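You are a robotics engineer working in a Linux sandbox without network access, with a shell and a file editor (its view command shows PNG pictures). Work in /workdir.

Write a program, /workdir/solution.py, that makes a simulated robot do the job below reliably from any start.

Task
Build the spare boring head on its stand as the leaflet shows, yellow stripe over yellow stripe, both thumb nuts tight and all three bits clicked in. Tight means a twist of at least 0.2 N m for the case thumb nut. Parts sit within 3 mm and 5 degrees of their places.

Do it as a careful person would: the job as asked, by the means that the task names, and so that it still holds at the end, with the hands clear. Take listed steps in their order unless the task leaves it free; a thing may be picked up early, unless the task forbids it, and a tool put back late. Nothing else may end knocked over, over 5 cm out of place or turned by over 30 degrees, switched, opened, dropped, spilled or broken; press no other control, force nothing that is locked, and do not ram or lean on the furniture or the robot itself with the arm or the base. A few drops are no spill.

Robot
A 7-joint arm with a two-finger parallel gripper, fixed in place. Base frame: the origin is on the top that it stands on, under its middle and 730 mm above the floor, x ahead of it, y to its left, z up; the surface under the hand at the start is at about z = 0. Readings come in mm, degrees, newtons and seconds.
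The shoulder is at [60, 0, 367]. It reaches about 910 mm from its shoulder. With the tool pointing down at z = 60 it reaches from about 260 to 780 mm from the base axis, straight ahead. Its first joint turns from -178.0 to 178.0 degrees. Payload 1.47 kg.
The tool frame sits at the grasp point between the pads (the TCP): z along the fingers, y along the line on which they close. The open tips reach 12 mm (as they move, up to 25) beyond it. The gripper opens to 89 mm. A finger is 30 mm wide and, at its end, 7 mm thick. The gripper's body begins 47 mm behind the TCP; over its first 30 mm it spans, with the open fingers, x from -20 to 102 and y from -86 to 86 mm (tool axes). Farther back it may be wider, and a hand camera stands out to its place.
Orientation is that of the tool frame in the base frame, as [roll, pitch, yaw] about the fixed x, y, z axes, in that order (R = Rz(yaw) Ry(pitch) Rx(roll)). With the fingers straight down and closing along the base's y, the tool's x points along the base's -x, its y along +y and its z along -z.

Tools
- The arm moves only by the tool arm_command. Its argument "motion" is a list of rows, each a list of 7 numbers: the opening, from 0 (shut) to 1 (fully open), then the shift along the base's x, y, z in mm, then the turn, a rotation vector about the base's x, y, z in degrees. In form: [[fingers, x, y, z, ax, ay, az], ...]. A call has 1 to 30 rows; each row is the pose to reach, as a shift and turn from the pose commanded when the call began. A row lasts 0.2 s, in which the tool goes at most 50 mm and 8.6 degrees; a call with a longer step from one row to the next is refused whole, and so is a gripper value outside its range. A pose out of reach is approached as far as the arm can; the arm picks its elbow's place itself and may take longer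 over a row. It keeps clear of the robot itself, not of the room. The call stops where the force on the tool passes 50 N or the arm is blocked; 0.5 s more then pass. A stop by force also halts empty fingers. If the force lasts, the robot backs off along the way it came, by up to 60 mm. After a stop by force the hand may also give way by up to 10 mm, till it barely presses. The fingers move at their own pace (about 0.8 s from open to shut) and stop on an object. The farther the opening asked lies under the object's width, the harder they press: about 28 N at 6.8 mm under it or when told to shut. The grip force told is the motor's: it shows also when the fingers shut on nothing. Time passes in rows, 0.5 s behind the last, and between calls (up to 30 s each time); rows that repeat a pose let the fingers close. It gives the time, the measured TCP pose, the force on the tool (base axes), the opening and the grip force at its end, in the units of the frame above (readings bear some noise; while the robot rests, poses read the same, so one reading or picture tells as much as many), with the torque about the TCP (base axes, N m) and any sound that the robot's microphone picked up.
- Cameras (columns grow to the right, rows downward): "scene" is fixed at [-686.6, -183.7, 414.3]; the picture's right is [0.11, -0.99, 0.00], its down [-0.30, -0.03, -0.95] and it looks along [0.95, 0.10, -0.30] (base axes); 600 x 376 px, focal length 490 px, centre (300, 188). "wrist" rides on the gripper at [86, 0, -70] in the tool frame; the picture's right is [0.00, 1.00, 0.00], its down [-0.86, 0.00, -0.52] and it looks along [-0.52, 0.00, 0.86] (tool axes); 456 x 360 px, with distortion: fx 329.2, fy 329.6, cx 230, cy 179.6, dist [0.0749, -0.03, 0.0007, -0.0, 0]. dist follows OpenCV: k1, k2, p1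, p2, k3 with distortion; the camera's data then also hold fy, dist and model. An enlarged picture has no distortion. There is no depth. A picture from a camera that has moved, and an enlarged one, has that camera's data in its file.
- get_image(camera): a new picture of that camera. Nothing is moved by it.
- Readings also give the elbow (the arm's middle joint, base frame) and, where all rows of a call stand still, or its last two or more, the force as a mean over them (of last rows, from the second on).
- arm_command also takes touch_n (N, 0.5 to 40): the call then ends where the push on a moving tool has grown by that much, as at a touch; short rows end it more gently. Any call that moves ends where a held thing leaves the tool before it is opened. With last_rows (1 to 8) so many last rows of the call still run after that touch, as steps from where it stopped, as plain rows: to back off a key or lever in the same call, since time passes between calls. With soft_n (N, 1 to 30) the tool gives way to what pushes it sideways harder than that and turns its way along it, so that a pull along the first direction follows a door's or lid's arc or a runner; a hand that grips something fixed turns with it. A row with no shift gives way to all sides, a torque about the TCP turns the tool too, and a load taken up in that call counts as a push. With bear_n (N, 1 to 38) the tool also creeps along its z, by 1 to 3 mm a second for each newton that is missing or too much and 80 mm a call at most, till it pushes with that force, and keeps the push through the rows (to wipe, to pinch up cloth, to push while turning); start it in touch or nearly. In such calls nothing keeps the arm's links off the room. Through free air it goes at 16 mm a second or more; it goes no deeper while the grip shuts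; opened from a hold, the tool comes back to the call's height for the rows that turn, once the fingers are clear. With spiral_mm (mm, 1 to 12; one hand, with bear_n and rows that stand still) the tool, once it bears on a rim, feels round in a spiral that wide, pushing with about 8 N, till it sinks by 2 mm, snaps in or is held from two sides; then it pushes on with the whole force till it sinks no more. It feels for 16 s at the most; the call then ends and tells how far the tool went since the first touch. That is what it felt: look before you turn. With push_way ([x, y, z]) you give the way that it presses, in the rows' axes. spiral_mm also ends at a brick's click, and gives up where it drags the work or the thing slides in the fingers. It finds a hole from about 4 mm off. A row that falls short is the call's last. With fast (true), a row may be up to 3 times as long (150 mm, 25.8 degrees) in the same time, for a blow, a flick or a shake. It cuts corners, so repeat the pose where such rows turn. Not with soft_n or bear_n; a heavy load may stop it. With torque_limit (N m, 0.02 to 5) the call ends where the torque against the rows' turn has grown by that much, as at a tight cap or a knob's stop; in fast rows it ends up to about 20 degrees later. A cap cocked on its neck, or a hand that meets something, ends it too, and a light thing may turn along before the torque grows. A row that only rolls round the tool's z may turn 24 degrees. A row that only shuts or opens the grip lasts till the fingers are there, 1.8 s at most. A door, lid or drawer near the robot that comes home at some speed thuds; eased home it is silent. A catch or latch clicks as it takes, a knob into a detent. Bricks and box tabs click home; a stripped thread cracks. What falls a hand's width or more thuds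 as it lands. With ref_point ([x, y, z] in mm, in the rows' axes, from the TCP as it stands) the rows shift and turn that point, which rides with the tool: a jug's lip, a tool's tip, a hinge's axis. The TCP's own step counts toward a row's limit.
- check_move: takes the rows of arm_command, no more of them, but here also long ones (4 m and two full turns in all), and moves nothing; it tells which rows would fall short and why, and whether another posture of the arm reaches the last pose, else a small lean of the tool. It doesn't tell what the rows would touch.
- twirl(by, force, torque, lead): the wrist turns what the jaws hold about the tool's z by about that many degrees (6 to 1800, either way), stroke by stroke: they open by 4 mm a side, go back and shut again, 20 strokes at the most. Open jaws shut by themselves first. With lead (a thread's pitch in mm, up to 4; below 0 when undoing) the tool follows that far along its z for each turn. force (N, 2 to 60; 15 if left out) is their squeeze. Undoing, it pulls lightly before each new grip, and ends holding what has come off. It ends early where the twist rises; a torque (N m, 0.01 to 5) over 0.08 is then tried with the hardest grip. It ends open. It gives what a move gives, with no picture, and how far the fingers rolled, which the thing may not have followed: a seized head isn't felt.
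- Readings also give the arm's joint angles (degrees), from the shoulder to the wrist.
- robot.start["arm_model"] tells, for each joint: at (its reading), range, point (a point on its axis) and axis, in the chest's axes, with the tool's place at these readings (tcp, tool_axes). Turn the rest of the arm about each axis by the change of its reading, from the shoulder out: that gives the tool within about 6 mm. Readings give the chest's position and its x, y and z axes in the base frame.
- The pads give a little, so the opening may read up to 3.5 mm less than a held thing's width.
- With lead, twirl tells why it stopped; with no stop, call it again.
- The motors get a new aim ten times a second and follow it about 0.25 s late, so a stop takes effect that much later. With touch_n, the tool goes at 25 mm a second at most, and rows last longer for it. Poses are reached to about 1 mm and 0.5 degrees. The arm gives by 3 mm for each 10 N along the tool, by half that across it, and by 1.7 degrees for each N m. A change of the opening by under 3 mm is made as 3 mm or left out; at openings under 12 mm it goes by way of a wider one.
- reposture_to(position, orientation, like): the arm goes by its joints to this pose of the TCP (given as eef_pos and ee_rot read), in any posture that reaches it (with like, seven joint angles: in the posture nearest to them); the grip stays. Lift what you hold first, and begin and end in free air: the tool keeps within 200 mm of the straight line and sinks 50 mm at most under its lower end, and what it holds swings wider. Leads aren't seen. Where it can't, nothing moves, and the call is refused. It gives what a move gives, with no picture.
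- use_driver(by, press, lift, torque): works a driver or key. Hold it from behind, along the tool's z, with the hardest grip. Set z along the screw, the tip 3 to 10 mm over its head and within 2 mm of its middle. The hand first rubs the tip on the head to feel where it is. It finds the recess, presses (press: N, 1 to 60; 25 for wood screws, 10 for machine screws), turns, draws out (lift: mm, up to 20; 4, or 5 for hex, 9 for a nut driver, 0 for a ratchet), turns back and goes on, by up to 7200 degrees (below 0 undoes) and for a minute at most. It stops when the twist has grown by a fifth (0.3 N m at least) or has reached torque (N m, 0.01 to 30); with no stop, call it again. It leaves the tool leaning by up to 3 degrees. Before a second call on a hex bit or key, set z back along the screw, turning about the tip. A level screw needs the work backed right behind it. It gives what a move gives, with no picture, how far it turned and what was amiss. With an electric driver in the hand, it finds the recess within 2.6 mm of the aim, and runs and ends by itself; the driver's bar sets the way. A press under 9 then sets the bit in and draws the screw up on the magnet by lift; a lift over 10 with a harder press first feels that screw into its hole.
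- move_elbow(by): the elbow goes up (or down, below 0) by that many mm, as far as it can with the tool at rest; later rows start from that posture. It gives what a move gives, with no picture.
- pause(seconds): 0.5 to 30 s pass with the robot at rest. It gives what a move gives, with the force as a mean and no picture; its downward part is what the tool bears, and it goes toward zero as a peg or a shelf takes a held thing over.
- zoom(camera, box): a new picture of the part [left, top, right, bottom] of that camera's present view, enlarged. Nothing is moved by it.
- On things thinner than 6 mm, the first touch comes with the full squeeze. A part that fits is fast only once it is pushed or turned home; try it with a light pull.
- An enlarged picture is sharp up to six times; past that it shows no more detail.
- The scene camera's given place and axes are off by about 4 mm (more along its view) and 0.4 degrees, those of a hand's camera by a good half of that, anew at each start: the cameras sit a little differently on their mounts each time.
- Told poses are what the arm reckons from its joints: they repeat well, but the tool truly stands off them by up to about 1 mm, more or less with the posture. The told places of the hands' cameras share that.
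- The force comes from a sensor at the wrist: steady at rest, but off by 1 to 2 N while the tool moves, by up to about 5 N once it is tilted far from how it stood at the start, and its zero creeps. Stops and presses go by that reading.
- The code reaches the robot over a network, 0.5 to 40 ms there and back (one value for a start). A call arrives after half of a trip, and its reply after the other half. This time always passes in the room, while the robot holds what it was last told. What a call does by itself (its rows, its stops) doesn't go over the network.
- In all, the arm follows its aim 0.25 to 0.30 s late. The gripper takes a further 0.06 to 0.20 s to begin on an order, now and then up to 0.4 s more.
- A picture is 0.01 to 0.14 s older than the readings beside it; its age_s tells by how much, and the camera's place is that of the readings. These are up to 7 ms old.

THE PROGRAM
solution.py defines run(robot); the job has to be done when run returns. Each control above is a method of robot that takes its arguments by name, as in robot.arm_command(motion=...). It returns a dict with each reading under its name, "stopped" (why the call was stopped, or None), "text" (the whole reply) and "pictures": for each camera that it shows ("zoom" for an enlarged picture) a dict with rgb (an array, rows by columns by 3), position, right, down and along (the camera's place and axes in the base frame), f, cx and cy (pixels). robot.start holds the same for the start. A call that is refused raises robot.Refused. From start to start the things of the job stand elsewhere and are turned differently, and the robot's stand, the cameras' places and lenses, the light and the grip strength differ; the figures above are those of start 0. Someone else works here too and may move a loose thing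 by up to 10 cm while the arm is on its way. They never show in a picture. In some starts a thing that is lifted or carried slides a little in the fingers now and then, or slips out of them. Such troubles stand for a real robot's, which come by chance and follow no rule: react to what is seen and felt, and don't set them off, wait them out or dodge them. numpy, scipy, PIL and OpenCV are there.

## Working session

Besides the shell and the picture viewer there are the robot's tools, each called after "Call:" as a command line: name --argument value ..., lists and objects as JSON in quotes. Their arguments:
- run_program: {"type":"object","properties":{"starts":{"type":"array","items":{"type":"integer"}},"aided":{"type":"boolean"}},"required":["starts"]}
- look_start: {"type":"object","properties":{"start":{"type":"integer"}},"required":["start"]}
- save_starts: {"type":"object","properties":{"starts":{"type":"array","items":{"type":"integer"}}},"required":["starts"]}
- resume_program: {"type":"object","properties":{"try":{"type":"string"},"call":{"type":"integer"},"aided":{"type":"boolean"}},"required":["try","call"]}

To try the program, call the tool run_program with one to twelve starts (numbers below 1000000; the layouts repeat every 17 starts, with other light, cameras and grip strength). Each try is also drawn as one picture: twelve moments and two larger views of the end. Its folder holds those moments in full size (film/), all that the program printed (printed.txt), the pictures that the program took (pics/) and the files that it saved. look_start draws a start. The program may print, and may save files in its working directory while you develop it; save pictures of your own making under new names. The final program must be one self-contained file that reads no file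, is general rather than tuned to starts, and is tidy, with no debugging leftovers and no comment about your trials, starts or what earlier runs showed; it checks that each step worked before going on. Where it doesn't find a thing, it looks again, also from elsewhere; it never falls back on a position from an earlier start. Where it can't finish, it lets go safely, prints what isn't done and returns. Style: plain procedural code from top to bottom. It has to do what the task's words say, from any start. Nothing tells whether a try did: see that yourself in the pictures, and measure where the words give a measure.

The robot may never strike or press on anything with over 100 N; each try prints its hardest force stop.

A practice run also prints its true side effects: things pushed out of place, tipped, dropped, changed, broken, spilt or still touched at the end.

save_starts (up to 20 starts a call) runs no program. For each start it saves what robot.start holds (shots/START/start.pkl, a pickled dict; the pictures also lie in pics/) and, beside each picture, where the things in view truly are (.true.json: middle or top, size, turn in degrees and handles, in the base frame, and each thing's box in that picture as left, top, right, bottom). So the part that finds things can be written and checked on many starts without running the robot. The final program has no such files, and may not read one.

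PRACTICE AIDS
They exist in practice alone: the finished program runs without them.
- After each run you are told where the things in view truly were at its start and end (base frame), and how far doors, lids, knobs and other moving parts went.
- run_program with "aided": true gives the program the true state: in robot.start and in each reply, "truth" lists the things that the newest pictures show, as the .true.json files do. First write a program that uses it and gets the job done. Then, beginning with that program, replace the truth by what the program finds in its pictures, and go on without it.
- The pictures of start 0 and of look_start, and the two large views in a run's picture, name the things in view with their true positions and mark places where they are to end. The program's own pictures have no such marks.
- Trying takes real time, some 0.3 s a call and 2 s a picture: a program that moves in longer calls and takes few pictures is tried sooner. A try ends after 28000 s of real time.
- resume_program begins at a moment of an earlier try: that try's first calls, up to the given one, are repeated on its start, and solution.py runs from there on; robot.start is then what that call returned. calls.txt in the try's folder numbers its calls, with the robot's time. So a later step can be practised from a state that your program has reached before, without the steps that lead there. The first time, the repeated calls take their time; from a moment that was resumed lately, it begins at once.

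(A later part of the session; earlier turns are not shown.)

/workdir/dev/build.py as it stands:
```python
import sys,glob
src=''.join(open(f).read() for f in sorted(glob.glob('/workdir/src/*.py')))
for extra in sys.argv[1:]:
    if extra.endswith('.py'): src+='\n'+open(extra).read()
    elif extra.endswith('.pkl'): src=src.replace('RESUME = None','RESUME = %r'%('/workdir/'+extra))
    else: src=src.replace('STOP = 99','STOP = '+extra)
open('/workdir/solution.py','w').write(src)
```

```bash
cd /workdir && wc -l src/*.py dev/w.py dev/build.py && cat src/a_head.py src/b_models.py
```

```text
   64 src/a_head.py
  218 src/b_models.py
   62 src/c_arm.py
  257 src/d_vision.py
  162 src/e_room.py
  239 src/f_motion.py
  202 src/g_grasp.py
   83 src/h_survey.py
  157 src/i_parts.py
  180 src/j_hand.py
  202 src/j_seat.py
  155 src/k_run.py
   78 dev/w.py
    7 dev/build.py
 2066 total
"""Builds the spare boring head on its stand, step by step as the leaflet shows.

Lengths are in mm, angles in degrees, forces in newtons, all in the base frame.
"""
import functools
import itertools
import re

import cv2
import numpy as np
from scipy import ndimage, optimize
from scipy.spatial.transform import Rotation

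UP = np.array([0.0, 0.0, 1.0])

# What is known about the robot and the room during one run.
W = {}


# ---------------------------------------------------------------- small geometry

def unit(v):
    v = np.asarray(v, float)
    return v / np.maximum(np.linalg.norm(v, axis=-1, keepdims=True), 1e-9)


def turn(vector):
    """Rotation matrix of a rotation vector in degrees."""
    return Rotation.from_rotvec(vector, degrees=True).as_matrix()


def turn_of(matrix):
    return Rotation.from_matrix(matrix).as_rotvec(degrees=True)


def about_z(angle):
    c, s, _ = heading(angle)
    return np.array([[c, -s, 0.0], [s, c, 0.0], [0.0, 0.0, 1.0]])


def heading(angle):
    return np.array([np.cos(np.radians(angle)), np.sin(np.radians(angle)), 0.0])


def bearing_of(v):
    return np.degrees(np.arctan2(v[..., 1], v[..., 0]))


def wrap(angle):
    return (angle + 180.0) % 360.0 - 180.0


def angle_between(a, b):
    return np.degrees(np.arccos(np.clip(np.sum(unit(a) * unit(b), axis=-1), -1.0, 1.0)))


def turn_onto(a, b):
    """The least rotation that takes one direction to another."""
    return turn(unit(np.cross(a, b)) * angle_between(a, b))


def pointing_down(yaw, tilt=0.0):
    """Tool axes with the fingers down and the camera towards yaw; tilt leans the fingers towards it."""
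    return about_z(yaw) @ turn([180.0, 0.0, 0.0]) @ turn([0.0, tilt, 0.0])


# ---------------------------------------------------------------- the things of the job
# A turned part is given from its lower end up: "outside" and "bore" are (height, radius) outlines,
# "rims" the circles that show in a picture, "paint" its coloured stretch (colour, from, to, radius),
# "rests" the tilts at which it lies on a top.

def spindle_shape(journal, colour):
    gear, top = journal + 11.0, journal + 45.0
    return dict(outside=[(0, 2.6), (1.4, 4), (journal, 4), (journal, 12.6), (gear, 12.6), (gear, 7.5), (top - 1, 7.5),
                         (top, 6.5)],
                bore=[(0, 0), (top - 18, 0), (top - 18, 5.1), (top, 5.1)],
                rims=[(1.4, 4), (gear, 7.5), (top - 1, 7.5), (top - 0.4, 5.1)], teeth=[(journal, 12.2), (gear, 12.2)],
                paint=(colour, journal, gear, 10.0), sunk={"spindle holder": 28.0 - journal}, rests=[0.0, 97.5, 90.0 - np.degrees(np.arctan(8 / journal))],
                count=1 if colour == "black" else 2)


SHAPES = {
    "pin": dict(outside=[(0, 2.5), (1.5, 4), (26.5, 4), (28, 2.5)], bore=[(0, 0), (28, 0)],
                rims=[(0, 2.5), (1.5, 4), (26.5, 4), (28, 2.5)], paint=("steel", 2, 26, 2.0), rests=[0.0, 90.0],
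                count=2),
    "bush": dict(outside=[(0, 5.6), (0.8, 6.4), (9, 6.4), (9, 9.5), (17.6, 9.5), (18, 9.1)],
                 bore=[(0, 4.2), (18, 4.2)],
                 rims=[(0.8, 6.4), (0.6, 4.2), (9, 9.5), (17.7, 9.5), (17.3, 4.2)], paint=("bronze", 9, 18, 7.5),
                 rests=[0.0, 180.0, 90.0, 71.0], count=3),
    "drive spindle": spindle_shape(23.0, "black"),
    "side spindle": spindle_shape(14.0, "cream"),
    "bearing": dict(outside=[(0, 10), (0.5, 10.5), (11.5, 10.5), (12, 10)], bore=[(0, 7.7), (12, 7.7)],
                    rims=[(0.5, 10.5), (0.8, 7.7), (12, 10), (12, 8.65)], paint=("red", 12, 12, 9.3),
                    rests=[0.0, 180.0, 90.0], count=3),
    "nut": dict(outside=[(0, 8), (5, 8), (5, 12.9), (18, 12.9)], bore=[(0, 4.2), (18, 4.2)],
                rims=[(0.3, 8), (0.6, 4.2), (5, 12.8), (17.8, 12.8), (17.3, 4.2)], paint=("brass", 5, 18, 10.5),
                rests=[0.0, 180.0, 90.0], count=2),
    "drill": dict(outside=[(0, 4), (1, 5), (32, 5), (32, 3.5), (53, 3.5), (53, 4), (55, 4), (55, 1), (58, 0.1)],
                  bore=[(0, 0), (58, 0)], rims=[(1, 5), (20, 5), (32, 5), (53, 4), (55, 4)],
                  paint=("orange", 21, 50, 3.5), sunk={"bit holder": 5.0}, rests=[0.0, 90.0], count=2),
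    "cup bit": dict(outside=[(0, 4), (1, 5), (45, 5), (45, 17.5), (54, 17.5), (54, 2), (58, 0.1)],
                    bore=[(0, 0), (58, 0)], rims=[(1, 5), (22, 5), (45, 17.5), (54, 17.5)], paint=("black", 24, 54, 4.5), sunk={"bit holder": 5.0},
                    rests=[74.5, 165.0], whole=0.85, count=1),
}
for shape in SHAPES.values():
    shape["outside"], shape["bore"] = np.array(shape["outside"], float), np.array(shape["bore"], float)
    shape["length"] = shape["outside"][-1, 0]
    shape["lies"] = min(shape["rests"], key=lambda tilt: abs(tilt - 92))

# The stand's frame: origin on the bench under its middle, x along its block, y towards the yellow stripe.
BLOCK_TOP, CASE_TOP, STUD_TOP = 56.0, 96.0, 111.0
BORES = [(0.0, -3.0), (24.0, 3.0), (-24.0, 3.0)]
DOWELS = [(50.0, -12.0), (-50.0, 12.0)]
STUDS = [(68.0, 0.0), (-68.0, 0.0)]

# Flat-topped things: length, width, height of the top, and holes in it (x, y, radius).
SLABS = {
    "stand": (160.0, 48.0, BLOCK_TOP, [(x, y, 6.55) for x, y in BORES] + [(x, y, 4.1) for x, y in DOWELS]),
    "case": (160.0, 48.0, 40.0, [(x, y, 8.0) for x, y in BORES] + [(x, y, 4.5) for x, y in STUDS]),
    "spindle holder": (225.0, 100.0, 28.0, []),
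    "bit holder": (160.0, 50.0, 22.0, []),
}
LEAFLET_WIDTH, LEAFLET_LENGTH, LEAFLET_LEAN = 420.0, 297.0, 27.0
BENCH = (1012.0, 820.0)


def thing(kind, pos, rot):
    return dict(kind=kind, pos=np.array(pos, float), rot=np.array(rot, float))


def along(part, height):
    return part["pos"] + height * part["rot"][:, 2]


def middle(item):
    if item["kind"] in SHAPES:
        return along(item, SHAPES[item["kind"]]["length"] / 2)
    return along(item, SLABS[item["kind"]][2] if item["kind"] in SLABS else 0.0)


def at(item, x, y, z):
    return item["pos"] + item["rot"] @ np.array([x, y, z], float)


def resting(kind, tilt, yaw, spot):
    """A part that rests with its middle over a spot, its axis tilted towards yaw."""
    shape = SHAPES[kind]
    rot = about_z(yaw) @ turn([0.0, tilt, 0.0])
    heights, radii = shape["outside"].T
    lowest = np.min(heights * np.cos(np.radians(tilt)) - radii * np.sin(np.radians(tilt)))
    pos = np.asarray(spot, float) - rot[:, 2] * shape["length"] / 2
    pos[2] = spot[2] - lowest
    return thing(kind, pos, rot)


def ring(radius, height, count, x=0.0, y=0.0):
    """Points and tangents of a level circle."""
    a = np.linspace(0, 2 * np.pi, count, endpoint=False)
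    c, s = np.cos(a), np.sin(a)
    return np.c_[x + radius * c, y + radius * s, np.full(count, height)], np.c_[-s, c, 0 * a]


def stretch(a, b, count):
    """Points and tangents of a straight edge."""
    a, b = np.array(a, float), np.array(b, float)
    return a + (np.arange(count)[:, None] + 0.5) / count * (b - a), np.tile(unit(b - a), (count, 1))


def flanks(radius, low, high, eye, spacing, x=0.0, y=0.0):
    """The two outlines of an upright cylinder as seen from eye."""
    away = np.hypot(eye[0] - x, eye[1] - y)
    if away <= radius:
        return []
    count = max(2, int((high - low) / spacing))
    sides = np.arctan2(eye[1] - y, eye[0] - x) + np.array([1, -1]) * np.arccos(radius / away)
    feet = np.c_[x + radius * np.cos(sides), y + radius * np.sin(sides)]
    return [stretch([*foot, low], [*foot, high], count) for foot in feet]


def unhidden(shape, points, eye):
    """Which points of a turned part its own body does not hide from eye."""
    depths = np.r_[np.arange(0.7, 8, 0.9), np.arange(8, 50, 2.5)]
    rays = points[:, None] + unit(eye - points)[:, None] * depths[:, None]
    h, r = rays[..., 2], np.hypot(rays[..., 0], rays[..., 1])
    inside = (h > 0.15) & (h < shape["length"] - 0.15)
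    inside &= r < np.interp(h, *shape["outside"].T) - 0.25
    inside &= r > np.interp(h, *shape["bore"].T) + 0.25 * (np.interp(h, *shape["bore"].T) > 0)
    return ~inside.any(axis=1)


def edges_of(item, eye, spacing=1.0, coarse=False):
    """Points and tangents, in the base frame, of the edges that a thing shows to a camera at eye."""
    eye = item["rot"].T @ (eye - item["pos"])
    if item["kind"] in SHAPES:
        shape = SHAPES[item["kind"]]
        rims = shape["rims"] + (shape.get("teeth", []) if coarse else [])
        lines = [ring(r, h, max(8, int(6.3 * r / spacing))) for h, r in rims]
        for (low, r), (high, r_above) in zip(shape["outside"][:-1], shape["outside"][1:]):
            if r == r_above and high - low > 3 and (r not in (3.5, 12.6) or coarse and r == 12.6):
                lines += flanks(r, low + 0.5, high - 0.5, eye, spacing)
    elif item["kind"] in SLABS:
        length, width, top, holes = SLABS[item["kind"]]
        x, y = length / 2, width / 2
        lines = [ring(r, top, int(6.3 * r / spacing), hx, hy) for hx, hy, r in holes]
        for s in (-1, 1):
            lines += [stretch([6 - x, s * y, top], [x - 6, s * y, top], int(length / spacing / 3)),
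                      stretch([s * x, 6 - y, top], [s * x, y - 6, top], int(width / spacing / 3))]
        if item["kind"] == "stand":
            for sx, sy in STUDS:
                lines += flanks(4.0, BLOCK_TOP + 2, BLOCK_TOP + 30, eye, 2 * spacing, sx, sy)
    else:
        x, lean = LEAFLET_WIDTH / 2, np.radians(LEAFLET_LEAN)
        y, z = -LEAFLET_LENGTH * np.sin(lean), LEAFLET_LENGTH * np.cos(lean)
        lines = [stretch([-x, 0, 0], [x, 0, 0], 60)] + [stretch([s, 0, 0], [s, y / 2, z / 2], 20) for s in (-x, x)]
    points, tangents = (np.vstack(part) for part in zip(*lines))
    if item["kind"] in SHAPES:
        shown = unhidden(shape, points, eye)
        points, tangents = points[shown], tangents[shown]
    return item["pos"] + points @ item["rot"].T, tangents @ item["rot"].T


# ---------------------------------------------------------------- solids, for keeping clear of things

def box(centre, rot, half):
    return dict(centre=np.array(centre, float), rot=rot, half=np.array(half, float), round=False)


def rod(centre, rot, radius, half_length):
    return dict(centre=np.array(centre, float), rot=rot, half=np.array([radius, radius, half_length]), round=True)


def solids_of(item):
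    kind, rot = item["kind"], item["rot"]
    if kind in SHAPES:
        outside = SHAPES[kind]["outside"]
        return [rod(along(item, (low + high) / 2), rot, r, (high - low) / 2 + (r < 8) * 1.2 + 0.3)
                for (low, r), (high, r_above) in zip(outside[:-1], outside[1:]) if r == r_above and high - low > 1]
    if kind == "stand":
        solids = [box(at(item, 0, 0, 5), rot, [100, 60, 5]), rod(at(item, 0, 0, 22), rot, 43, 13),
                  box(at(item, 0, 0, 45), rot, [80, 24, 11])]
        solids += [rod(at(item, x, y, 12), rot, 7, 2.5) for x in (-87, 87) for y in (-47, 47)]
        return solids + [rod(at(item, x, y, (BLOCK_TOP + STUD_TOP) / 2), rot, 4, (STUD_TOP - BLOCK_TOP) / 2)
                         for x, y in STUDS]
    if kind in SLABS:
        length, width, top, _ = SLABS[kind]
        return [box(at(item, 0, 0, top / 2), rot, [length / 2, width / 2, top / 2])]
    board = rot @ turn([LEAFLET_LEAN, 0, 0])
    return [box(item["pos"] + board @ [0, -3, LEAFLET_LENGTH / 2], board, [LEAFLET_WIDTH / 2 + 2, 6, LEAFLET_LENGTH / 2]),
            box(at(item, 0, -135, 65), rot, [LEAFLET_WIDTH / 2, 60, 65])]


BENCH_TOP = box([0, 0, -500], np.eye(3), [3000, 3000, 500])
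ROBOT_PLATE = box([5, 35, 85], np.eye(3), [136, 176, 16])
ROBOT_COLUMN = rod([60, 0, 265], np.eye(3), 70, 165)
ROBOT_BODY = [ROBOT_PLATE, rod([0, 0, 35], np.eye(3), 115, 35), ROBOT_COLUMN,
              rod([-95, 165, 300], np.eye(3), 45, 200), rod([-95, 165, 900], np.eye(3), 22, 400)]


def gap_to(solid, points):
    """Distance from points to a solid, below zero inside it."""
    local = (points - solid["centre"]) @ solid["rot"]
    if solid["round"]:
        out = np.stack([np.hypot(local[..., 0], local[..., 1]), np.abs(local[..., 2])], -1) - solid["half"][1:]
    else:
        out = np.abs(local) - solid["half"]
    return np.sqrt((np.maximum(out, 0) ** 2).sum(-1)) + np.minimum(out.max(-1), 0)


def hidden_by(solids, points, eye):
    """Which points lie in or behind one of the solids, as seen from eye."""
    hidden = np.zeros(points.shape[:-1], bool)
    for solid in solids:
        start = (eye - solid["centre"]) @ solid["rot"]
        way = (points - eye) @ solid["rot"] + 1e-9
        a, b = (-solid["half"] - start) / way, (solid["half"] - start) / way
        enter, leave = np.minimum(a, b).max(-1), np.maximum(a, b).min(-1)
        hit = (enter < leave) & (enter < 0.995) & (leave > 0)
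        if solid["round"]:
            nearest = np.clip(-(way[..., :2] @ start[:2]) / np.sum(way[..., :2] ** 2, axis=-1), enter, np.minimum(leave, 0.995))
            hit &= np.linalg.norm(start[:2] + nearest[..., None] * way[..., :2], axis=-1) < solid["half"][0]
        hidden |= hit
    return hidden
```

```bash
cd /workdir && cat src/c_arm.py src/f_motion.py
```

```text
# ---------------------------------------------------------------- the arm's model

COLUMN = np.array([60.0, 0.0, 0.0])


def learn_arm(start):
    model = start["arm_model"]
    chest = np.array(start["chest position"])
    W["zero"] = np.array(model["at"])
    W["limits"] = np.array(model["range"])
    W["axes"] = unit(model["axis"])
    W["pivots"] = np.array(model["point"]) + chest
    W["tcp"] = np.array(model["tcp"]) + chest
    W["tool"] = Rotation.from_matrix(np.array(model["tool_axes"]).T).as_matrix()


def forward(q):
    """TCP, tool axes, joint pivots and joint axes for rows of joint angles."""
    q = np.atleast_2d(q)
    rot, shift = np.tile(np.eye(3), (len(q), 1, 1)), np.zeros((len(q), 3))
    pivots, axes = [], []
    for j in range(7):
        pivot = shift + rot @ W["pivots"][j]
        pivots.append(pivot)
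        axes.append(rot @ W["axes"][j])
        rot = rot @ turn((q[:, j] - W["zero"][j])[:, None] * W["axes"][j])
        shift = pivot - rot @ W["pivots"][j]
    return shift + rot @ W["tcp"], rot @ W["tool"], np.stack(pivots, 1), np.stack(axes, 1)


def inverse(p, rot, near, stiff=2):
    """Joint angles for rows of poses, found from postures near them with one joint kept nearly still, and which of
    them are comfortably in reach."""
    p, rot = np.atleast_2d(p), np.reshape(rot, (-1, 3, 3))
    q = np.array(np.broadcast_to(near, (len(p), 7)), float)
    ease = np.where(np.arange(7) == stiff, 0.15, 1.0)
    busy = np.arange(len(p))
    for _ in range(25):
        tcp, tool, pivots, axes = forward(q[busy])
        miss = np.hstack([(p[busy] - tcp) / 300.0, np.radians(turn_of(rot[busy] @ tool.transpose(0, 2, 1)))])
        jac = np.concatenate([np.cross(axes, tcp[:, None] - pivots) / 300.0, axes], axis=2) * ease[:, None]
        step = ease * (jac @ np.linalg.solve(jac.transpose(0, 2, 1) @ jac + 5e-4 * np.eye(6), miss[:, :, None]))[:, :, 0]
        q[busy] += np.degrees(step) * np.minimum(1.0, 0.5 / np.maximum(np.abs(step).max(axis=1, keepdims=True), 1e-9))
        busy = busy[np.linalg.norm(miss, axis=1) > 1e-3]
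        if not len(busy):
            break
    good = np.all((q > W["limits"][:, 0] + 3.0) & (q < W["limits"][:, 1] - 3.0), axis=1)
    good &= q[:, 3] > 36.0
    good[busy] = False
    return q, good


def first_guess(p, rot, side):
    """A rough posture for each pose: with the elbow up (side 0), out to the right (1) or out to the left (-1)."""
    azimuth = bearing_of(p - 247.0 * rot[:, :, 2] - COLUMN)
    q = np.tile([60.0 * side, -70.0, -85.0 * side, 165.0, -80.0 * side, 70.0, 52.0 * side] if side
                else [0.0, 10.0, 0.0, 125.0, 0.0, 45.0, 0.0], (len(p), 1))
    q[:, 0] += azimuth
    q[:, 6] = wrap(q[:, 6] + azimuth - bearing_of(np.cross(rot[:, :, 1], -UP)))
    return q


# ---------------------------------------------------------------- keeping the hand and the arm clear

def finger_points(width):
    """Points all over the two fingers, as (x, y, z, radius) in the tool frame."""
    points = []
    for back in (0, 4, 8, 13, 19, 26, 34, 43):
        inner, outer = width / 2, width / 2 + 7.0 + 0.45 * back
        outline = [(x, y) for x in np.linspace(-15, 15, 9) for y in (inner, outer)]
        outline += [(x, y) for x in (-15, 15) for y in np.linspace(inner, outer, 4 + back // 15)[1:-1]]
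        points += [(x, side * y, fingertip(width) - back, 0.0) for x, y in outline for side in (-1, 1)]
    return np.array(points)


def hand_balls(width, fingers=False):
    """Balls that cover the hand behind the fingers, or with them, and leave a little room."""
    tip, half = fingertip(width), width / 2
    pairs = [(0, half + 20, tip - 58, 25), (0, max(half + 26, 40), -58, 23), (0, 13, -67, 23), (0, 17, -112, 44),
             (0, 12, -150, 46), (-40, 10, -115, 24), (92, 6, -84, 30), (62, 0, -115, 24)]
    if fingers:
        pairs += [(x, half + 4 + 0.22 * back, tip - back, 9 + 0.2 * back) for x in (-8, 8) for back in (7, 20, 36)]
    return np.array([(x, side * y, z, r) for x, y, z, r in pairs for side in (-1, 1)], float)


def held_balls():
    held = W["held"]
    if held is None:
        return np.zeros((0, 4))
    if held["kind"] == "case":
        return np.array([[*at(held, x, y, z), 17] for x in range(-68, 69, 17) for y in (-12, 12) for z in (12, 28)])
    return np.array([[*along(held, h), r + 1] for h, r in SHAPES[held["kind"]]["outside"]])


def obstacles(*without):
    things = [item for item in W["things"] if not any(item is other for other in without)]
    return [solid for item in things for solid in solids_of(item)] + W["walls"] + ROBOT_BODY + [BENCH_TOP]


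def least_gap(centres, radii, solids, enough):
    """For each row of balls, the smallest gap to any of the solids, up to enough."""
    gaps = np.full(len(centres), float(enough))
    hubs = centres.mean(axis=1)
    reach = (np.linalg.norm(centres - hubs[:, None], axis=-1) + radii).max(axis=1)
    for solid in solids:
        rows = gap_to(solid, hubs) - reach < gaps
        if rows.any():
            gaps[rows] = np.minimum(gaps[rows], (gap_to(solid, centres[rows]) - radii).min(axis=1))
    return gaps


def tool_gap(p, rot, balls, solids, enough=30.0):
    return least_gap(p[:, None] + balls[:, :3] @ rot.transpose(0, 2, 1), balls[:, 3], solids, enough)


def arm_gap(q, solids, enough=30.0):
    tcp, tool, pivots, _ = forward(q)
    elbow, wrist = pivots[:, 3], pivots[:, 5]
    centres = [elbow + share * (wrist - elbow) for share in (0.0, 0.25, 0.5, 0.75, 1.0)]
    centres += [tcp - back * tool[:, :, 2] for back in (245.0, 195.0)]
    solids = [solid for solid in solids if solid is not ROBOT_COLUMN]
    return least_gap(np.stack(centres, 1), np.array([85, 95, 85, 70, 68, 58, 50.0]), solids, enough)


def postures(p, rot, solids):
    """Joint angles for rows of poses, and which of them will do. The elbow is up, or else, near the column, aside."""
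    p, rot = np.atleast_2d(p), np.reshape(rot, (-1, 3, 3))
    q, good = np.zeros((len(p), 7)), np.zeros(len(p), bool)
    for side in (0, 1, -1):
        rows = np.flatnonzero(~good & ((side == 0) | (np.linalg.norm(p - COLUMN, axis=1) < 420)))
        if len(rows):
            found, _ = inverse(p[rows], rot[rows], first_guess(p[rows], rot[rows], side), 1 if side else 2)
            found[:, ::2] = wrap(found[:, ::2])
            q[rows], fine = inverse(p[rows], rot[rows], found, 1 if side else 2)
            fine &= np.abs(q[rows][:, [1, 5]]).max(axis=1) > 14.0
            good[rows] = fine & (arm_gap(q[rows], solids) > 0) & ~balked_at(q[rows])
    return q, good


def balked_at(q):
    """Which postures are like one that the arm could not be brought to."""
    return (np.abs(q[:, None] - np.reshape(W["balked"], (-1, 7))).max(axis=-1) < 12.0).any(axis=1)


def body_gap(q, solids, width=None):
    """The smallest gap that the arm, the hand and what it holds leave at each row of joint angles."""
    tcp, tool, _, _ = forward(q)
    balls = np.vstack([hand_balls(width or W["now"]["grip_width"], True), held_balls()])
    return np.minimum(tool_gap(tcp, tool, balls, solids), arm_gap(q, solids))


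# ---------------------------------------------------------------- moving

def note(reply):
    W["now"] = reply
    W["heard"] += " ".join(line for line in reply["text"].splitlines() if line.startswith("heard"))
    return reply


def measured_pose():
    return np.array(W["now"]["eef_pos"]), Rotation.from_euler("xyz", W["now"]["ee_rot"], degrees=True).as_matrix()


def joints():
    return np.array(W["now"]["joint angles"])


def felt():
    """The force on the tool beyond what it bore in free air."""
    mean = re.search(r"mean force: \[(.*?)\]", W["now"]["text"])
    return np.array(mean.group(1).split(",") if mean else W["now"]["ft_force"], float) - W["free force"]


def tare():
    W["free force"] = W["free force"] + felt()


def opening_of(width):
    """The gripper's value for a width; for None, the one that leaves the fingers as they are."""
    if width is not None:
        W["shut"] = width == 0
    elif W["shut"]:
        width = 0.0
    return float(np.clip((W["now"]["grip_width"] if width is None else width) / W["full width"], 0.0, 1.0))


def command(rows, **options):
    return note(W["robot"].arm_command(motion=np.asarray(rows, float).tolist(), **options))


def move(p=None, rot=None, width=None, pace=35.0, rest=1, **options):
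    """A short straight move. Tells whether it ran to its end."""
    start, start_rot = W["aim"]
    p, rot = start if p is None else p, start_rot if rot is None else rot
    step = np.r_[p - start, turn_of(rot @ start_rot.T)]
    count = int(np.clip(np.ceil(max(np.linalg.norm(step[:3]) / pace, np.linalg.norm(step[3:]) / 7.0)), 1, 30 - rest))
    shares = np.minimum(np.arange(1, count + rest + 1) / count, 1.0)
    reply = command(np.c_[np.full(len(shares), opening_of(width)), shares[:, None] * step], **options)
    if reply["stopped"] and "as much as was asked" in reply["text"]:
        way = unit(step[:3])
        W["aim"] = start + way * (way @ (measured_pose()[0] - start)), measured_pose()[1]
    else:
        W["aim"] = measured_pose() if reply["stopped"] else (p, rot)
    return not reply["stopped"]


def shift(step, **options):
    return move(W["aim"][0] + step, **options)


def move_exactly(p, rot, pace=35.0):
    """A move in free air that is corrected until the readings agree with it."""
    if not move(p, rot, pace=pace, rest=2):
        return False
    for _ in range(3):
        now, now_rot = measured_pose()
        if np.linalg.norm((p - now) * [1, 1, 0.5]) < 0.35 and np.linalg.norm(turn_of(rot @ now_rot.T)) < 0.5:
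            break
        move(W["aim"][0] + 0.8 * (p - now), turn(0.8 * turn_of(rot @ now_rot.T)) @ W["aim"][1])
    return True


def set_fingers(width):
    move(width=width, rest=1)


def relax():
    """Gives way until the tool bears no load."""
    for _ in range(6):
        if np.linalg.norm(felt()) < 1.6:
            break
        shift(felt() * 0.33 + 0.15 * felt()[2] * outward(), rest=2)
    W["aim"] = measured_pose()


def outward():
    """The way in which the tool creeps when it presses down."""
    return unit((W["aim"][0] - COLUMN) * [1, 1, 0])


def swing(q, pose=None, splits=2):
    """Goes by the joints to a posture. Tells whether it got there."""
    p, rot = pose or [part[0] for part in forward(q)[:2]]
    try:
        reply = note(W["robot"].reposture_to(position=p.tolist(), like=q.tolist(),
                                             orientation=Rotation.from_matrix(rot).as_euler("xyz", degrees=True).tolist()))
    except W["robot"].Refused:
        return splits > 0 and swing((joints() + q) / 2, None, splits - 1) and swing(q, pose, splits - 1)
    W["aim"] = measured_pose() if reply["stopped"] else (p, rot)
    return not reply["stopped"]


def tucked(azimuth, radius, roll):
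    """The posture with the hand high up and close to the column."""
    return np.r_[azimuth, postures(COLUMN + [radius, 0.0, 450.0], pointing_down(0.0), [])[0][0, 1:6], roll]


def ways_out(q):
    """Ways, as lists of postures, from a posture up into free air."""
    p, rot = (part[0] for part in forward(q)[:2])
    lift = max(245.0 - p[2], 50.0)
    inward = unit((COLUMN - p) * [1, 1, 0])
    steps = np.array([0.6 * lift * UP, lift * UP, lift * -rot[:, 2] + 60 * inward, (lift + 110) * UP])
    raised, good = inverse(p + steps, [rot] * len(steps), q, None)
    ways = [[]] + [[posture] for posture in raised[good]]
    return ways + [way + [high] for high in (tucked(q[0], 240, q[6]), tucked(q[0], 330, q[6])) for way in ways]


def route_to(goal, solids):
    """The shortest of the ways to a posture that keeps clear of everything, or None."""
    here = joints()
    routes = [np.array([here] + out + back[::-1] + [goal]) for out in ways_out(here) for back in ways_out(goal)]
    end_gaps, ends = body_gap(np.array([here, goal]), solids), forward(np.array([here, goal]))[0]
    known = {}
    for route in sorted(routes, key=lambda r: (np.abs(np.diff(r, axis=0)).max(axis=1) + 25).sum()):
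        for a, b in zip(route[:-1], route[1:]):
            key = a.tobytes() + b.tobytes()
            if key not in known:
                q = np.linspace(a, b, int(np.abs(b - a).max() / 2.5) + 6)
                away = np.linalg.norm(forward(q)[0][:, None] - ends, axis=-1)
                known[key] = np.all(body_gap(q, solids) >= np.minimum((end_gaps - 3 + 0.12 * away).min(axis=1), 22.0))
            if not known[key]:
                break
        else:
            return route[1:]
    return None


def travel(p, rot, then=None):
    """Takes the hand through free air to a pose, in a posture from which it can go straight on to the point then.
    Tells whether it got there."""
    solids = obstacles()
    final, good = postures(p if then is None else then, rot, solids)
    goal, fine = inverse(p, rot, final, None)
    route = route_to(goal[0], solids) if good[0] and fine[0] else None
    arrived = route is not None and all(swing(q) for q in route[:-1]) and swing(route[-1], (p, rot))
    if not arrived and (route is None or not W["held"] or holding(W["held"]["kind"])):
        W["balked"].append(final[0])
    return arrived
```

```bash
cd /workdir && cat src/j_hand.py src/j_seat.py
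```

```text
# ---------------------------------------------------------------- taking, carrying and setting down

def loose(kind):
    return [item for item in W["things"] if item["kind"] == kind and "seat" not in item]


def solids_near(item):
    return [solid for solid in obstacles(item)[:-1] if gap_to(solid, middle(item)) < 110]


def look_for(kind, spot=None):
    """Looks for one more thing of a kind: at a spot, then round it, then all over the bench."""
    known = len(loose(kind))
    if spot is not None and kind in SHAPES:
        inspect(spot)
    for centre, radius in [(spot, 150.0)] * (spot is not None) + [(COLUMN, 880.0)] * 2:
        if len(loose(kind)) > known:
            break
        views = survey(bench_cells(centre, radius), 3.0)
        if views:
            find_slabs(views)
            take_stock(views, bench_cells(centre, radius))
    return len(loose(kind)) > known


def look_again(item):
    """A loose thing as the hand sees it from where it hovers, or None if it is no longer there."""
    item = dict(item, behind=[solid for solid in solids_near(item) if solid["half"].max() > 6 and not item.get("sunk")])
    if item["kind"] == "case":
        seen = settle(item, [wide_view()])
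        return seen if seen["match"] > 0.55 else None
    views = [close_view(middle(item), SHAPES[item["kind"]]["length"] / 2 + 22.0)]
    seen = max((refit(guess, views) for guess in (item, search(item, views, 12.0))), key=lambda guess: guess["match"])
    return seen if seen["match"] * colour_match(seen, views) > 0.45 * SHAPES[item["kind"]].get("whole", 1.0) else None


def holding(kind):
    return abs(W["now"]["grip_width"] - HOLDS[kind][0] + 0.7) < 3.0


def in_hand():
    """The held thing in the base frame."""
    p, rot = measured_pose()
    return thing(W["held"]["kind"], p + rot @ W["held"]["pos"], rot @ W["held"]["rot"])


def note_hold(item):
    """Notes how a thing lies in the tool's frame, squared up between the pads."""
    p, rot = measured_pose()
    held = thing(item["kind"], (item["pos"] - p) @ rot, rot.T @ item["rot"])
    centre = middle(held)
    across = held["rot"][:, 1] * np.sign(held["rot"][1, 1]) if item["kind"] == "case" else unit(
        np.cross(held["rot"][:, 2], np.cross([0.0, 1.0, 0.0], held["rot"][:, 2])))
    square = turn_onto(across, [0.0, 1.0, 0.0])
    W["held"] = thing(item["kind"], centre * [1, 0, 1] + square @ (held["pos"] - centre), square @ held["rot"])


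def back_off(distance):
    return shift(-distance * W["aim"][1][:, 2], pace=18.0)


def let_go(opening):
    set_fingers(opening)
    W["held"] = None
    back_off(45.0)


def close_on(item, grip, spin):
    """Comes down round a thing from where the hand hovers and shuts the fingers. Tells whether they hold it."""
    p, rot = (part[0] for part in tool_poses(item, grip, [spin]))
    way, opening = rot[:, 2], W["now"]["grip_width"]
    move_exactly(p - way * ((p - measured_pose()[0]) @ way), rot)
    tare()
    if move(p - 3.0 * way, pace=5.0, touch_n=6.0):
        move(W["aim"][0] + p - measured_pose()[0], pace=1.0, touch_n=3.0, rest=2)
    if (p - measured_pose()[0]) @ way < 2.5:
        if felt()[2] > 1.5:
            shift((0.35 * felt()[2] + 0.3) * UP)
        set_fingers(0.0)
        if holding(item["kind"]):
            note_hold(item)
            return True
    let_go(opening)
    return False


def take(plan):
    """Takes a loose thing and lifts it. Where it is not as expected, it is looked for and nothing is taken."""
    item, grip = plan["item"], plan["grip"]
    p, rot = (part[0] for part in tool_poses(item, grip, [plan["take"]]))
    set_fingers(plan["opening"])
    if not travel(p - HOVER * rot[:, 2], rot, p):
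        item["troubles"] = item.get("troubles", 0) + 1
        return False
    seen, spot = look_again(item), middle(item)
    if seen:
        item.update(pos=seen["pos"], rot=seen["rot"])
        if np.linalg.norm(middle(item) - spot) > 3.5:
            return False
    forget(item)
    if seen and close_on(item, grip, plan["take"]):
        shift(22.0 * UP, pace=7.0, rest=0) and shift(28.0 * UP, pace=14.0)
        if holding(item["kind"]):
            return True
        W["held"] = None
    look_for(item["kind"], spot)
    return False


def check_hold():
    """Looks at how the held thing lies between the pads now. Tells whether it was made out."""
    part, (_, rot) = in_hand(), measured_pose()
    length = SHAPES[part["kind"]]["length"] if part["kind"] in SHAPES else 150.0
    views = [close_view(middle(part), length / 2 + 14.0)]
    basis = np.column_stack([np.cross(rot[:, 1], part["rot"][:, 2]), rot[:, 1], part["rot"][:, 2]])
    seen = fit(part, views, (0.3, 0.1, 1.5, 0.1, 1.0, 0.0), 1.2, basis)
    W["last"] = part, seen, views
    return True


def pose_for(goal, rot, height):
    """The pose near these tool axes at which the held thing stands a height above a goal."""
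    held = W["held"]
    if held["kind"] == "case":
        rot = goal["rot"] @ held["rot"].T
    else:
        rot = turn_onto(rot @ held["rot"][:, 2], goal["rot"][:, 2]) @ rot
    return goal["pos"] + height * UP - rot @ held["pos"], rot


def height_above(goal):
    return in_hand()["pos"][2] - goal["pos"][2]


def carry(plan):
    """Brings the held thing to just above its goal. Tells whether it is there."""
    goal = plan["goal"]
    rot = tool_poses(goal, plan["grip"], [plan["put"]])[1][0]
    for _ in range(3):
        if holding(goal["kind"]) and travel(*pose_for(goal, rot, goal["travel"] + 30.0), pose_for(goal, rot, 0.0)[0]):
            break
    else:
        return False
    if not (holding(goal["kind"]) and check_hold() and move_exactly(*pose_for(goal, rot, goal["travel"] + 3.0), pace=14.0)):
        return False
    tare()
    return holding(goal["kind"])


def set_down(plan):
    """Lowers the held thing onto the bench and leaves it there."""
    goal = plan["goal"]
    shift(-(height_above(goal) + 1.5) * UP, pace=0.8, touch_n=2.0, rest=2)
    shift(0.3 * max(felt()[2] - 1.0 - 5.0 * (goal["kind"] == "case"), 0.0) * UP)
    let_go(HOLDS[goal["kind"]][0] + 8.0)
    item = thing(goal["kind"], goal["pos"], goal["rot"])
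    if goal["kind"] in SHAPES:
        axis = goal["rot"][:, 2]
        item = resting(goal["kind"], angle_between(axis, UP), bearing_of(axis), middle(goal) * [1, 1, 0])
    W["things"].append(dict(item, sure=True))


def put_aside():
    """Gets rid of the held thing: on a free part of the bench if it is still in the fingers. Tells where it is."""
    part = in_hand()
    if holding(part["kind"]):
        shift(40.0 * UP, pace=10.0)
        p, rot = measured_pose()
        for spot in free_spots(None):
            if travel(spot + 110.0 * UP, about_z(bearing_of(spot - COLUMN) - bearing_of(p - COLUMN)) @ rot):
                break
        for _ in range(6):
            if not shift(-55.0 * UP, pace=2.0, touch_n=2.5):
                break
        part = in_hand()
        let_go(HOLDS[part["kind"]][0] + 12.0)
    W["held"] = None
    return np.r_[middle(part)[:2], 12.0]


# ---------------------------------------------------------------- getting a part home in its seat

def sideways():
    return felt() * [1.0, 1.0, 0.0]


def give_for(force):
    """The shift of the aim that brings the push down to a force and takes the side load off."""
    return (force - felt()[2]) * (-0.33 * UP - 0.16 * outward()) + 0.14 * sideways()


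def push(force, depth, until=None):
    """Pushes straight down with a growing force, at most depth further, until a sound is heard."""
    floor, W["heard"] = measured_pose()[0][2] - depth, ""
    for _ in range(25):
        if until and until in W["heard"] or felt()[2] > force - 1.5 or measured_pose()[0][2] < floor:
            break
        if not shift(give_for(min(force, max(felt()[2], 0.0) + 6.0)), rest=2):
            break
    return bool(until) and until in W["heard"]


def wobble(force, lean):
    """Bears down while the held part's axis goes round on a narrow cone."""
    phase, on = np.arange(1, 31) * np.pi / 3, np.r_[np.ones(28), 0.0, 0.0]
    rows = np.zeros((30, 7))
    rows[:, 0], rows[:, 1:3] = opening_of(None), give_for(force)[:2]
    rows[:, 4], rows[:, 5] = lean * on * np.cos(phase), lean * on * np.sin(phase)
    command(rows, bear_n=force, push_way=[0.0, 0.0, -1.0], ref_point=(middle(in_hand()) - measured_pose()[0]).tolist())
    W["aim"] = measured_pose()


def feel_for_hole():
    rows = [[opening_of(None), 0.0, 0.0, 0.0, 0.0, 0.0, 0.0]] * 3
    command(rows, bear_n=9.0, spiral_mm=4.0, push_way=[0.0, 0.0, -1.0])
    W["aim"] = measured_pose()
    relax()


def work_down(goal):
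    """Lowers the held part into or onto its seat as far as it goes. Tells whether it got past the rim."""
    kind, searches, idle = goal["kind"], 0, 0
    entered = goal["travel"] - 2.5
    for _ in range(8):
        shift(-min(height_above(goal) + 1.5, 56.0) * UP, pace=2.0, touch_n=4.0 + 2.0 * (kind == "case"), rest=2)
        if height_above(goal) < 0.8 or not holding(kind):
            return holding(kind)
        if np.linalg.norm(sideways()) > 1.5:
            shift(give_for(0.0) + 0.1 * sideways(), rest=2)
        elif felt()[2] > 2.0 and (height_above(goal) < entered or searches == 2):
            break
        elif felt()[2] > 2.0:
            searches += 1
            feel_for_hole()
    while idle < 2 and 0.8 < height_above(goal) < entered and holding(kind):
        before = height_above(goal)
        wobble(13.0, 3.5 if kind == "bearing" else 0.4 if kind == "case" else 1.5)
        idle += before - height_above(goal) < 0.7
    return holding(kind) and height_above(goal) < entered


def height_in_seat(seat):
    """How far above its place a part stands in its seat, by a look from where the hand is; None if it isn't there."""
    kind, highest = seat["kind"], seat["travel"] + 3.0
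    item = dict(thing(kind, seat["pos"], seat["rot"]), behind=solids_near(seat) if kind in SHAPES else [])
    size = SHAPES[kind]["length"] if kind in SHAPES else 170.0
    views = [close_view(middle(item) + highest / 3 * UP, size / 2 + highest / 3 + 12.0)]
    guesses = sorted((dict(item, pos=item["pos"] + height * UP) for height in np.arange(-1.0, highest, 0.7)),
                     key=lambda guess: -match(guess, views))
    seen = max((fit(guess, views, (0.02, 0.02, 2.0, 0, 0, 0), 1.0) for guess in guesses[:3]), key=lambda guess: guess["match"])
    W["last"] = item, seen, views
    there = seen["match"] * (colour_match(seen, views) if kind in SHAPES else 1.0) > 0.35
    return seen["pos"][2] - seat["pos"][2] if there else None


def press(seat, height, force, until=None):
    """Presses on a part's top with the shut fingertips."""
    top = along(seat, SHAPES[seat["kind"]]["length"]) + fingertip(0.0) * UP
    rot = np.array([pointing_down(yaw) for yaw in SPINS])
    costs = rate_poses(np.tile(top + 0.5 * UP, (len(rot), 1)), rot, [0.0], obstacles(seat), [(height + 45.0) * UP], 0.3)
    rot = rot[np.argmin(costs + np.abs(wrap(SPINS - bearing_of(measured_pose()[1][:, 0]))) / 90)]
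    set_fingers(0.0)
    if np.isinf(costs.min()) or not travel(top + (height + 30.0) * UP, rot, top + 0.5 * UP):
        return False
    move_exactly(top + (height + 4.0) * UP, rot)
    tare()
    shift(-(height + 6.0) * UP, pace=1.5, touch_n=3.0, rest=2)
    heard = push(force, height + 4.0, until)
    relax()
    back_off(45.0)
    return heard


def grip_in_seat(seat, height):
    """Takes a straight, fresh hold of a part that stands in its seat. Tells whether it has it."""
    item = dict(seat, pos=seat["pos"] + height * UP)
    solids, width = obstacles(seat), HOLDS[seat["kind"]][0]
    for grip in sorted(grips_for(seat["kind"], 0)[0], key=lambda grip: abs(grip[2])):
        cost, spin = rate_placing(seat, grip, solids)
        if np.isfinite(cost):
            p, rot = (part[0] for part in tool_poses(item, grip, [spin]))
            set_fingers(width + 5.5)
            return travel(p + 45.0 * UP, rot, p - height * UP) and close_on(item, grip, spin)
    return False


def drive_home(seat):
    """Checks how deep a part sits and helps it on until it is home. Gives its last height, None if it is gone."""
    kind = seat["kind"]
    height = height_in_seat(seat)
    for attempt in range(6):
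        if height is None or height < (1.0 if attempt < 2 else 1.8):
            break
        if kind in ("pin", "bush") or "spindle" in kind and attempt % 2:
            press(seat, height, 25.0 if attempt == 0 else 45.0)
        elif grip_in_seat(seat, height):
            work_down(seat)
            relax()
            let_go(HOLDS[kind][0] + 5.5)
        height = height_in_seat(seat)
    return height


def click_in(seat):
    """Pushes the held bit down until it snaps in, and lets go. Tells whether it did."""
    heard = "snap" in W["heard"] or push(24.0, height_above(seat) + 2.0, "snap")
    relax()
    let_go(HOLDS[seat["kind"]][0] + 6.0)
    for _ in range(2):
        height = None if heard else height_in_seat(seat)
        heard = heard or height is not None and press(seat, height, 47.0, "snap")
    return heard


# ---------------------------------------------------------------- the thumb nuts

PITCH = 1.25


def allow_for_turning(seat):
    """Notes in a nut's seat the spin from which the hand can turn farthest clockwise, and how far that is."""
    rolls = np.arange(-156.0, 157.0, 12.0)
    spins = bearing_of(seat["pos"] - COLUMN) - rolls - bearing_of(seat["rot"][:, 0])
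    p, rot = tool_poses(seat, grips_for("nut", 0)[0][0], spins)
    free = np.isfinite(rate_poses(p, rot, [26.0, 35.0], obstacles(seat), [50 * UP], 1.2))
    runs = [(count, -abs(rolls[k] + 6 * count), k) for k in range(len(rolls)) for count in range(1, 15)
            if k + count < len(rolls) and free[k:k + count + 1].all()]
    count, _, first = max(runs, default=(2, 0, len(rolls) // 2))
    seat.update(spins=[spins[first]], span=12.0 * count)


def twist():
    return W["now"]["moment"][2] - W["free twist"]


def stroke(angle, pace=24.0, **options):
    """Turns the held nut clockwise and follows it down its thread. Tells whether it turned all the way."""
    count = int(np.ceil(abs(angle) / pace))
    shares = np.minimum(np.arange(1, count + 2) / count, 1.0)
    rows = np.zeros((len(shares), 7))
    rows[:, 3], rows[:, 6] = -shares * angle * PITCH / 360.0, -shares * angle
    stopped = command(rows, **options)["stopped"]
    W["aim"] = measured_pose()
    return not stopped


def fresh_hold(p, rot):
    """Opens the fingers round a nut, rolls the hand back to a pose and shuts them again."""
    set_fingers(34.0)
    start, start_rot = W["aim"]
    angle = (bearing_of(rot[:, 0]) - bearing_of(start_rot[:, 0]) + 90.0) % 360.0 - 90.0
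    shares = np.linspace(0, 1, int(abs(angle) / 23.0) + 2)[1:]
    command([[opening_of(None), 0.0, 0.0, 0.0, 0.0, 0.0, share * angle] for share in shares])
    W["aim"] = measured_pose()
    move(p, rot, rest=0)
    tare()
    W["free twist"] = W["now"]["moment"][2]
    set_fingers(0.0)


def screw_down(seat):
    """Runs the held nut down its stud and tightens it. Tells whether it took a twist well over 0.2 N m."""
    p, rot = (part[0] for part in tool_poses(seat, grips_for("nut", 0)[0][0], seat["spins"]))
    shift(-(height_above(seat) - 3.0) * UP, pace=1.0, touch_n=2.5, rest=2)
    stroke(seat["span"], 12.0, bear_n=4.0)
    relax()
    tight = False
    for _ in range(int(4600 / seat["span"])):
        fresh_hold(p, rot)
        if not holding("nut"):
            break
        p = p + 0.12 * sideways()
        if not stroke(seat["span"], torque_limit=0.15) or twist() > 0.15:
            fresh_hold(p, rot)
            stroke(min(seat["span"], 48.0), 4.0, torque_limit=0.3)
            tight = twist() > 0.23
            if tight:
                break
    let_go(34.0)
    return tight
```

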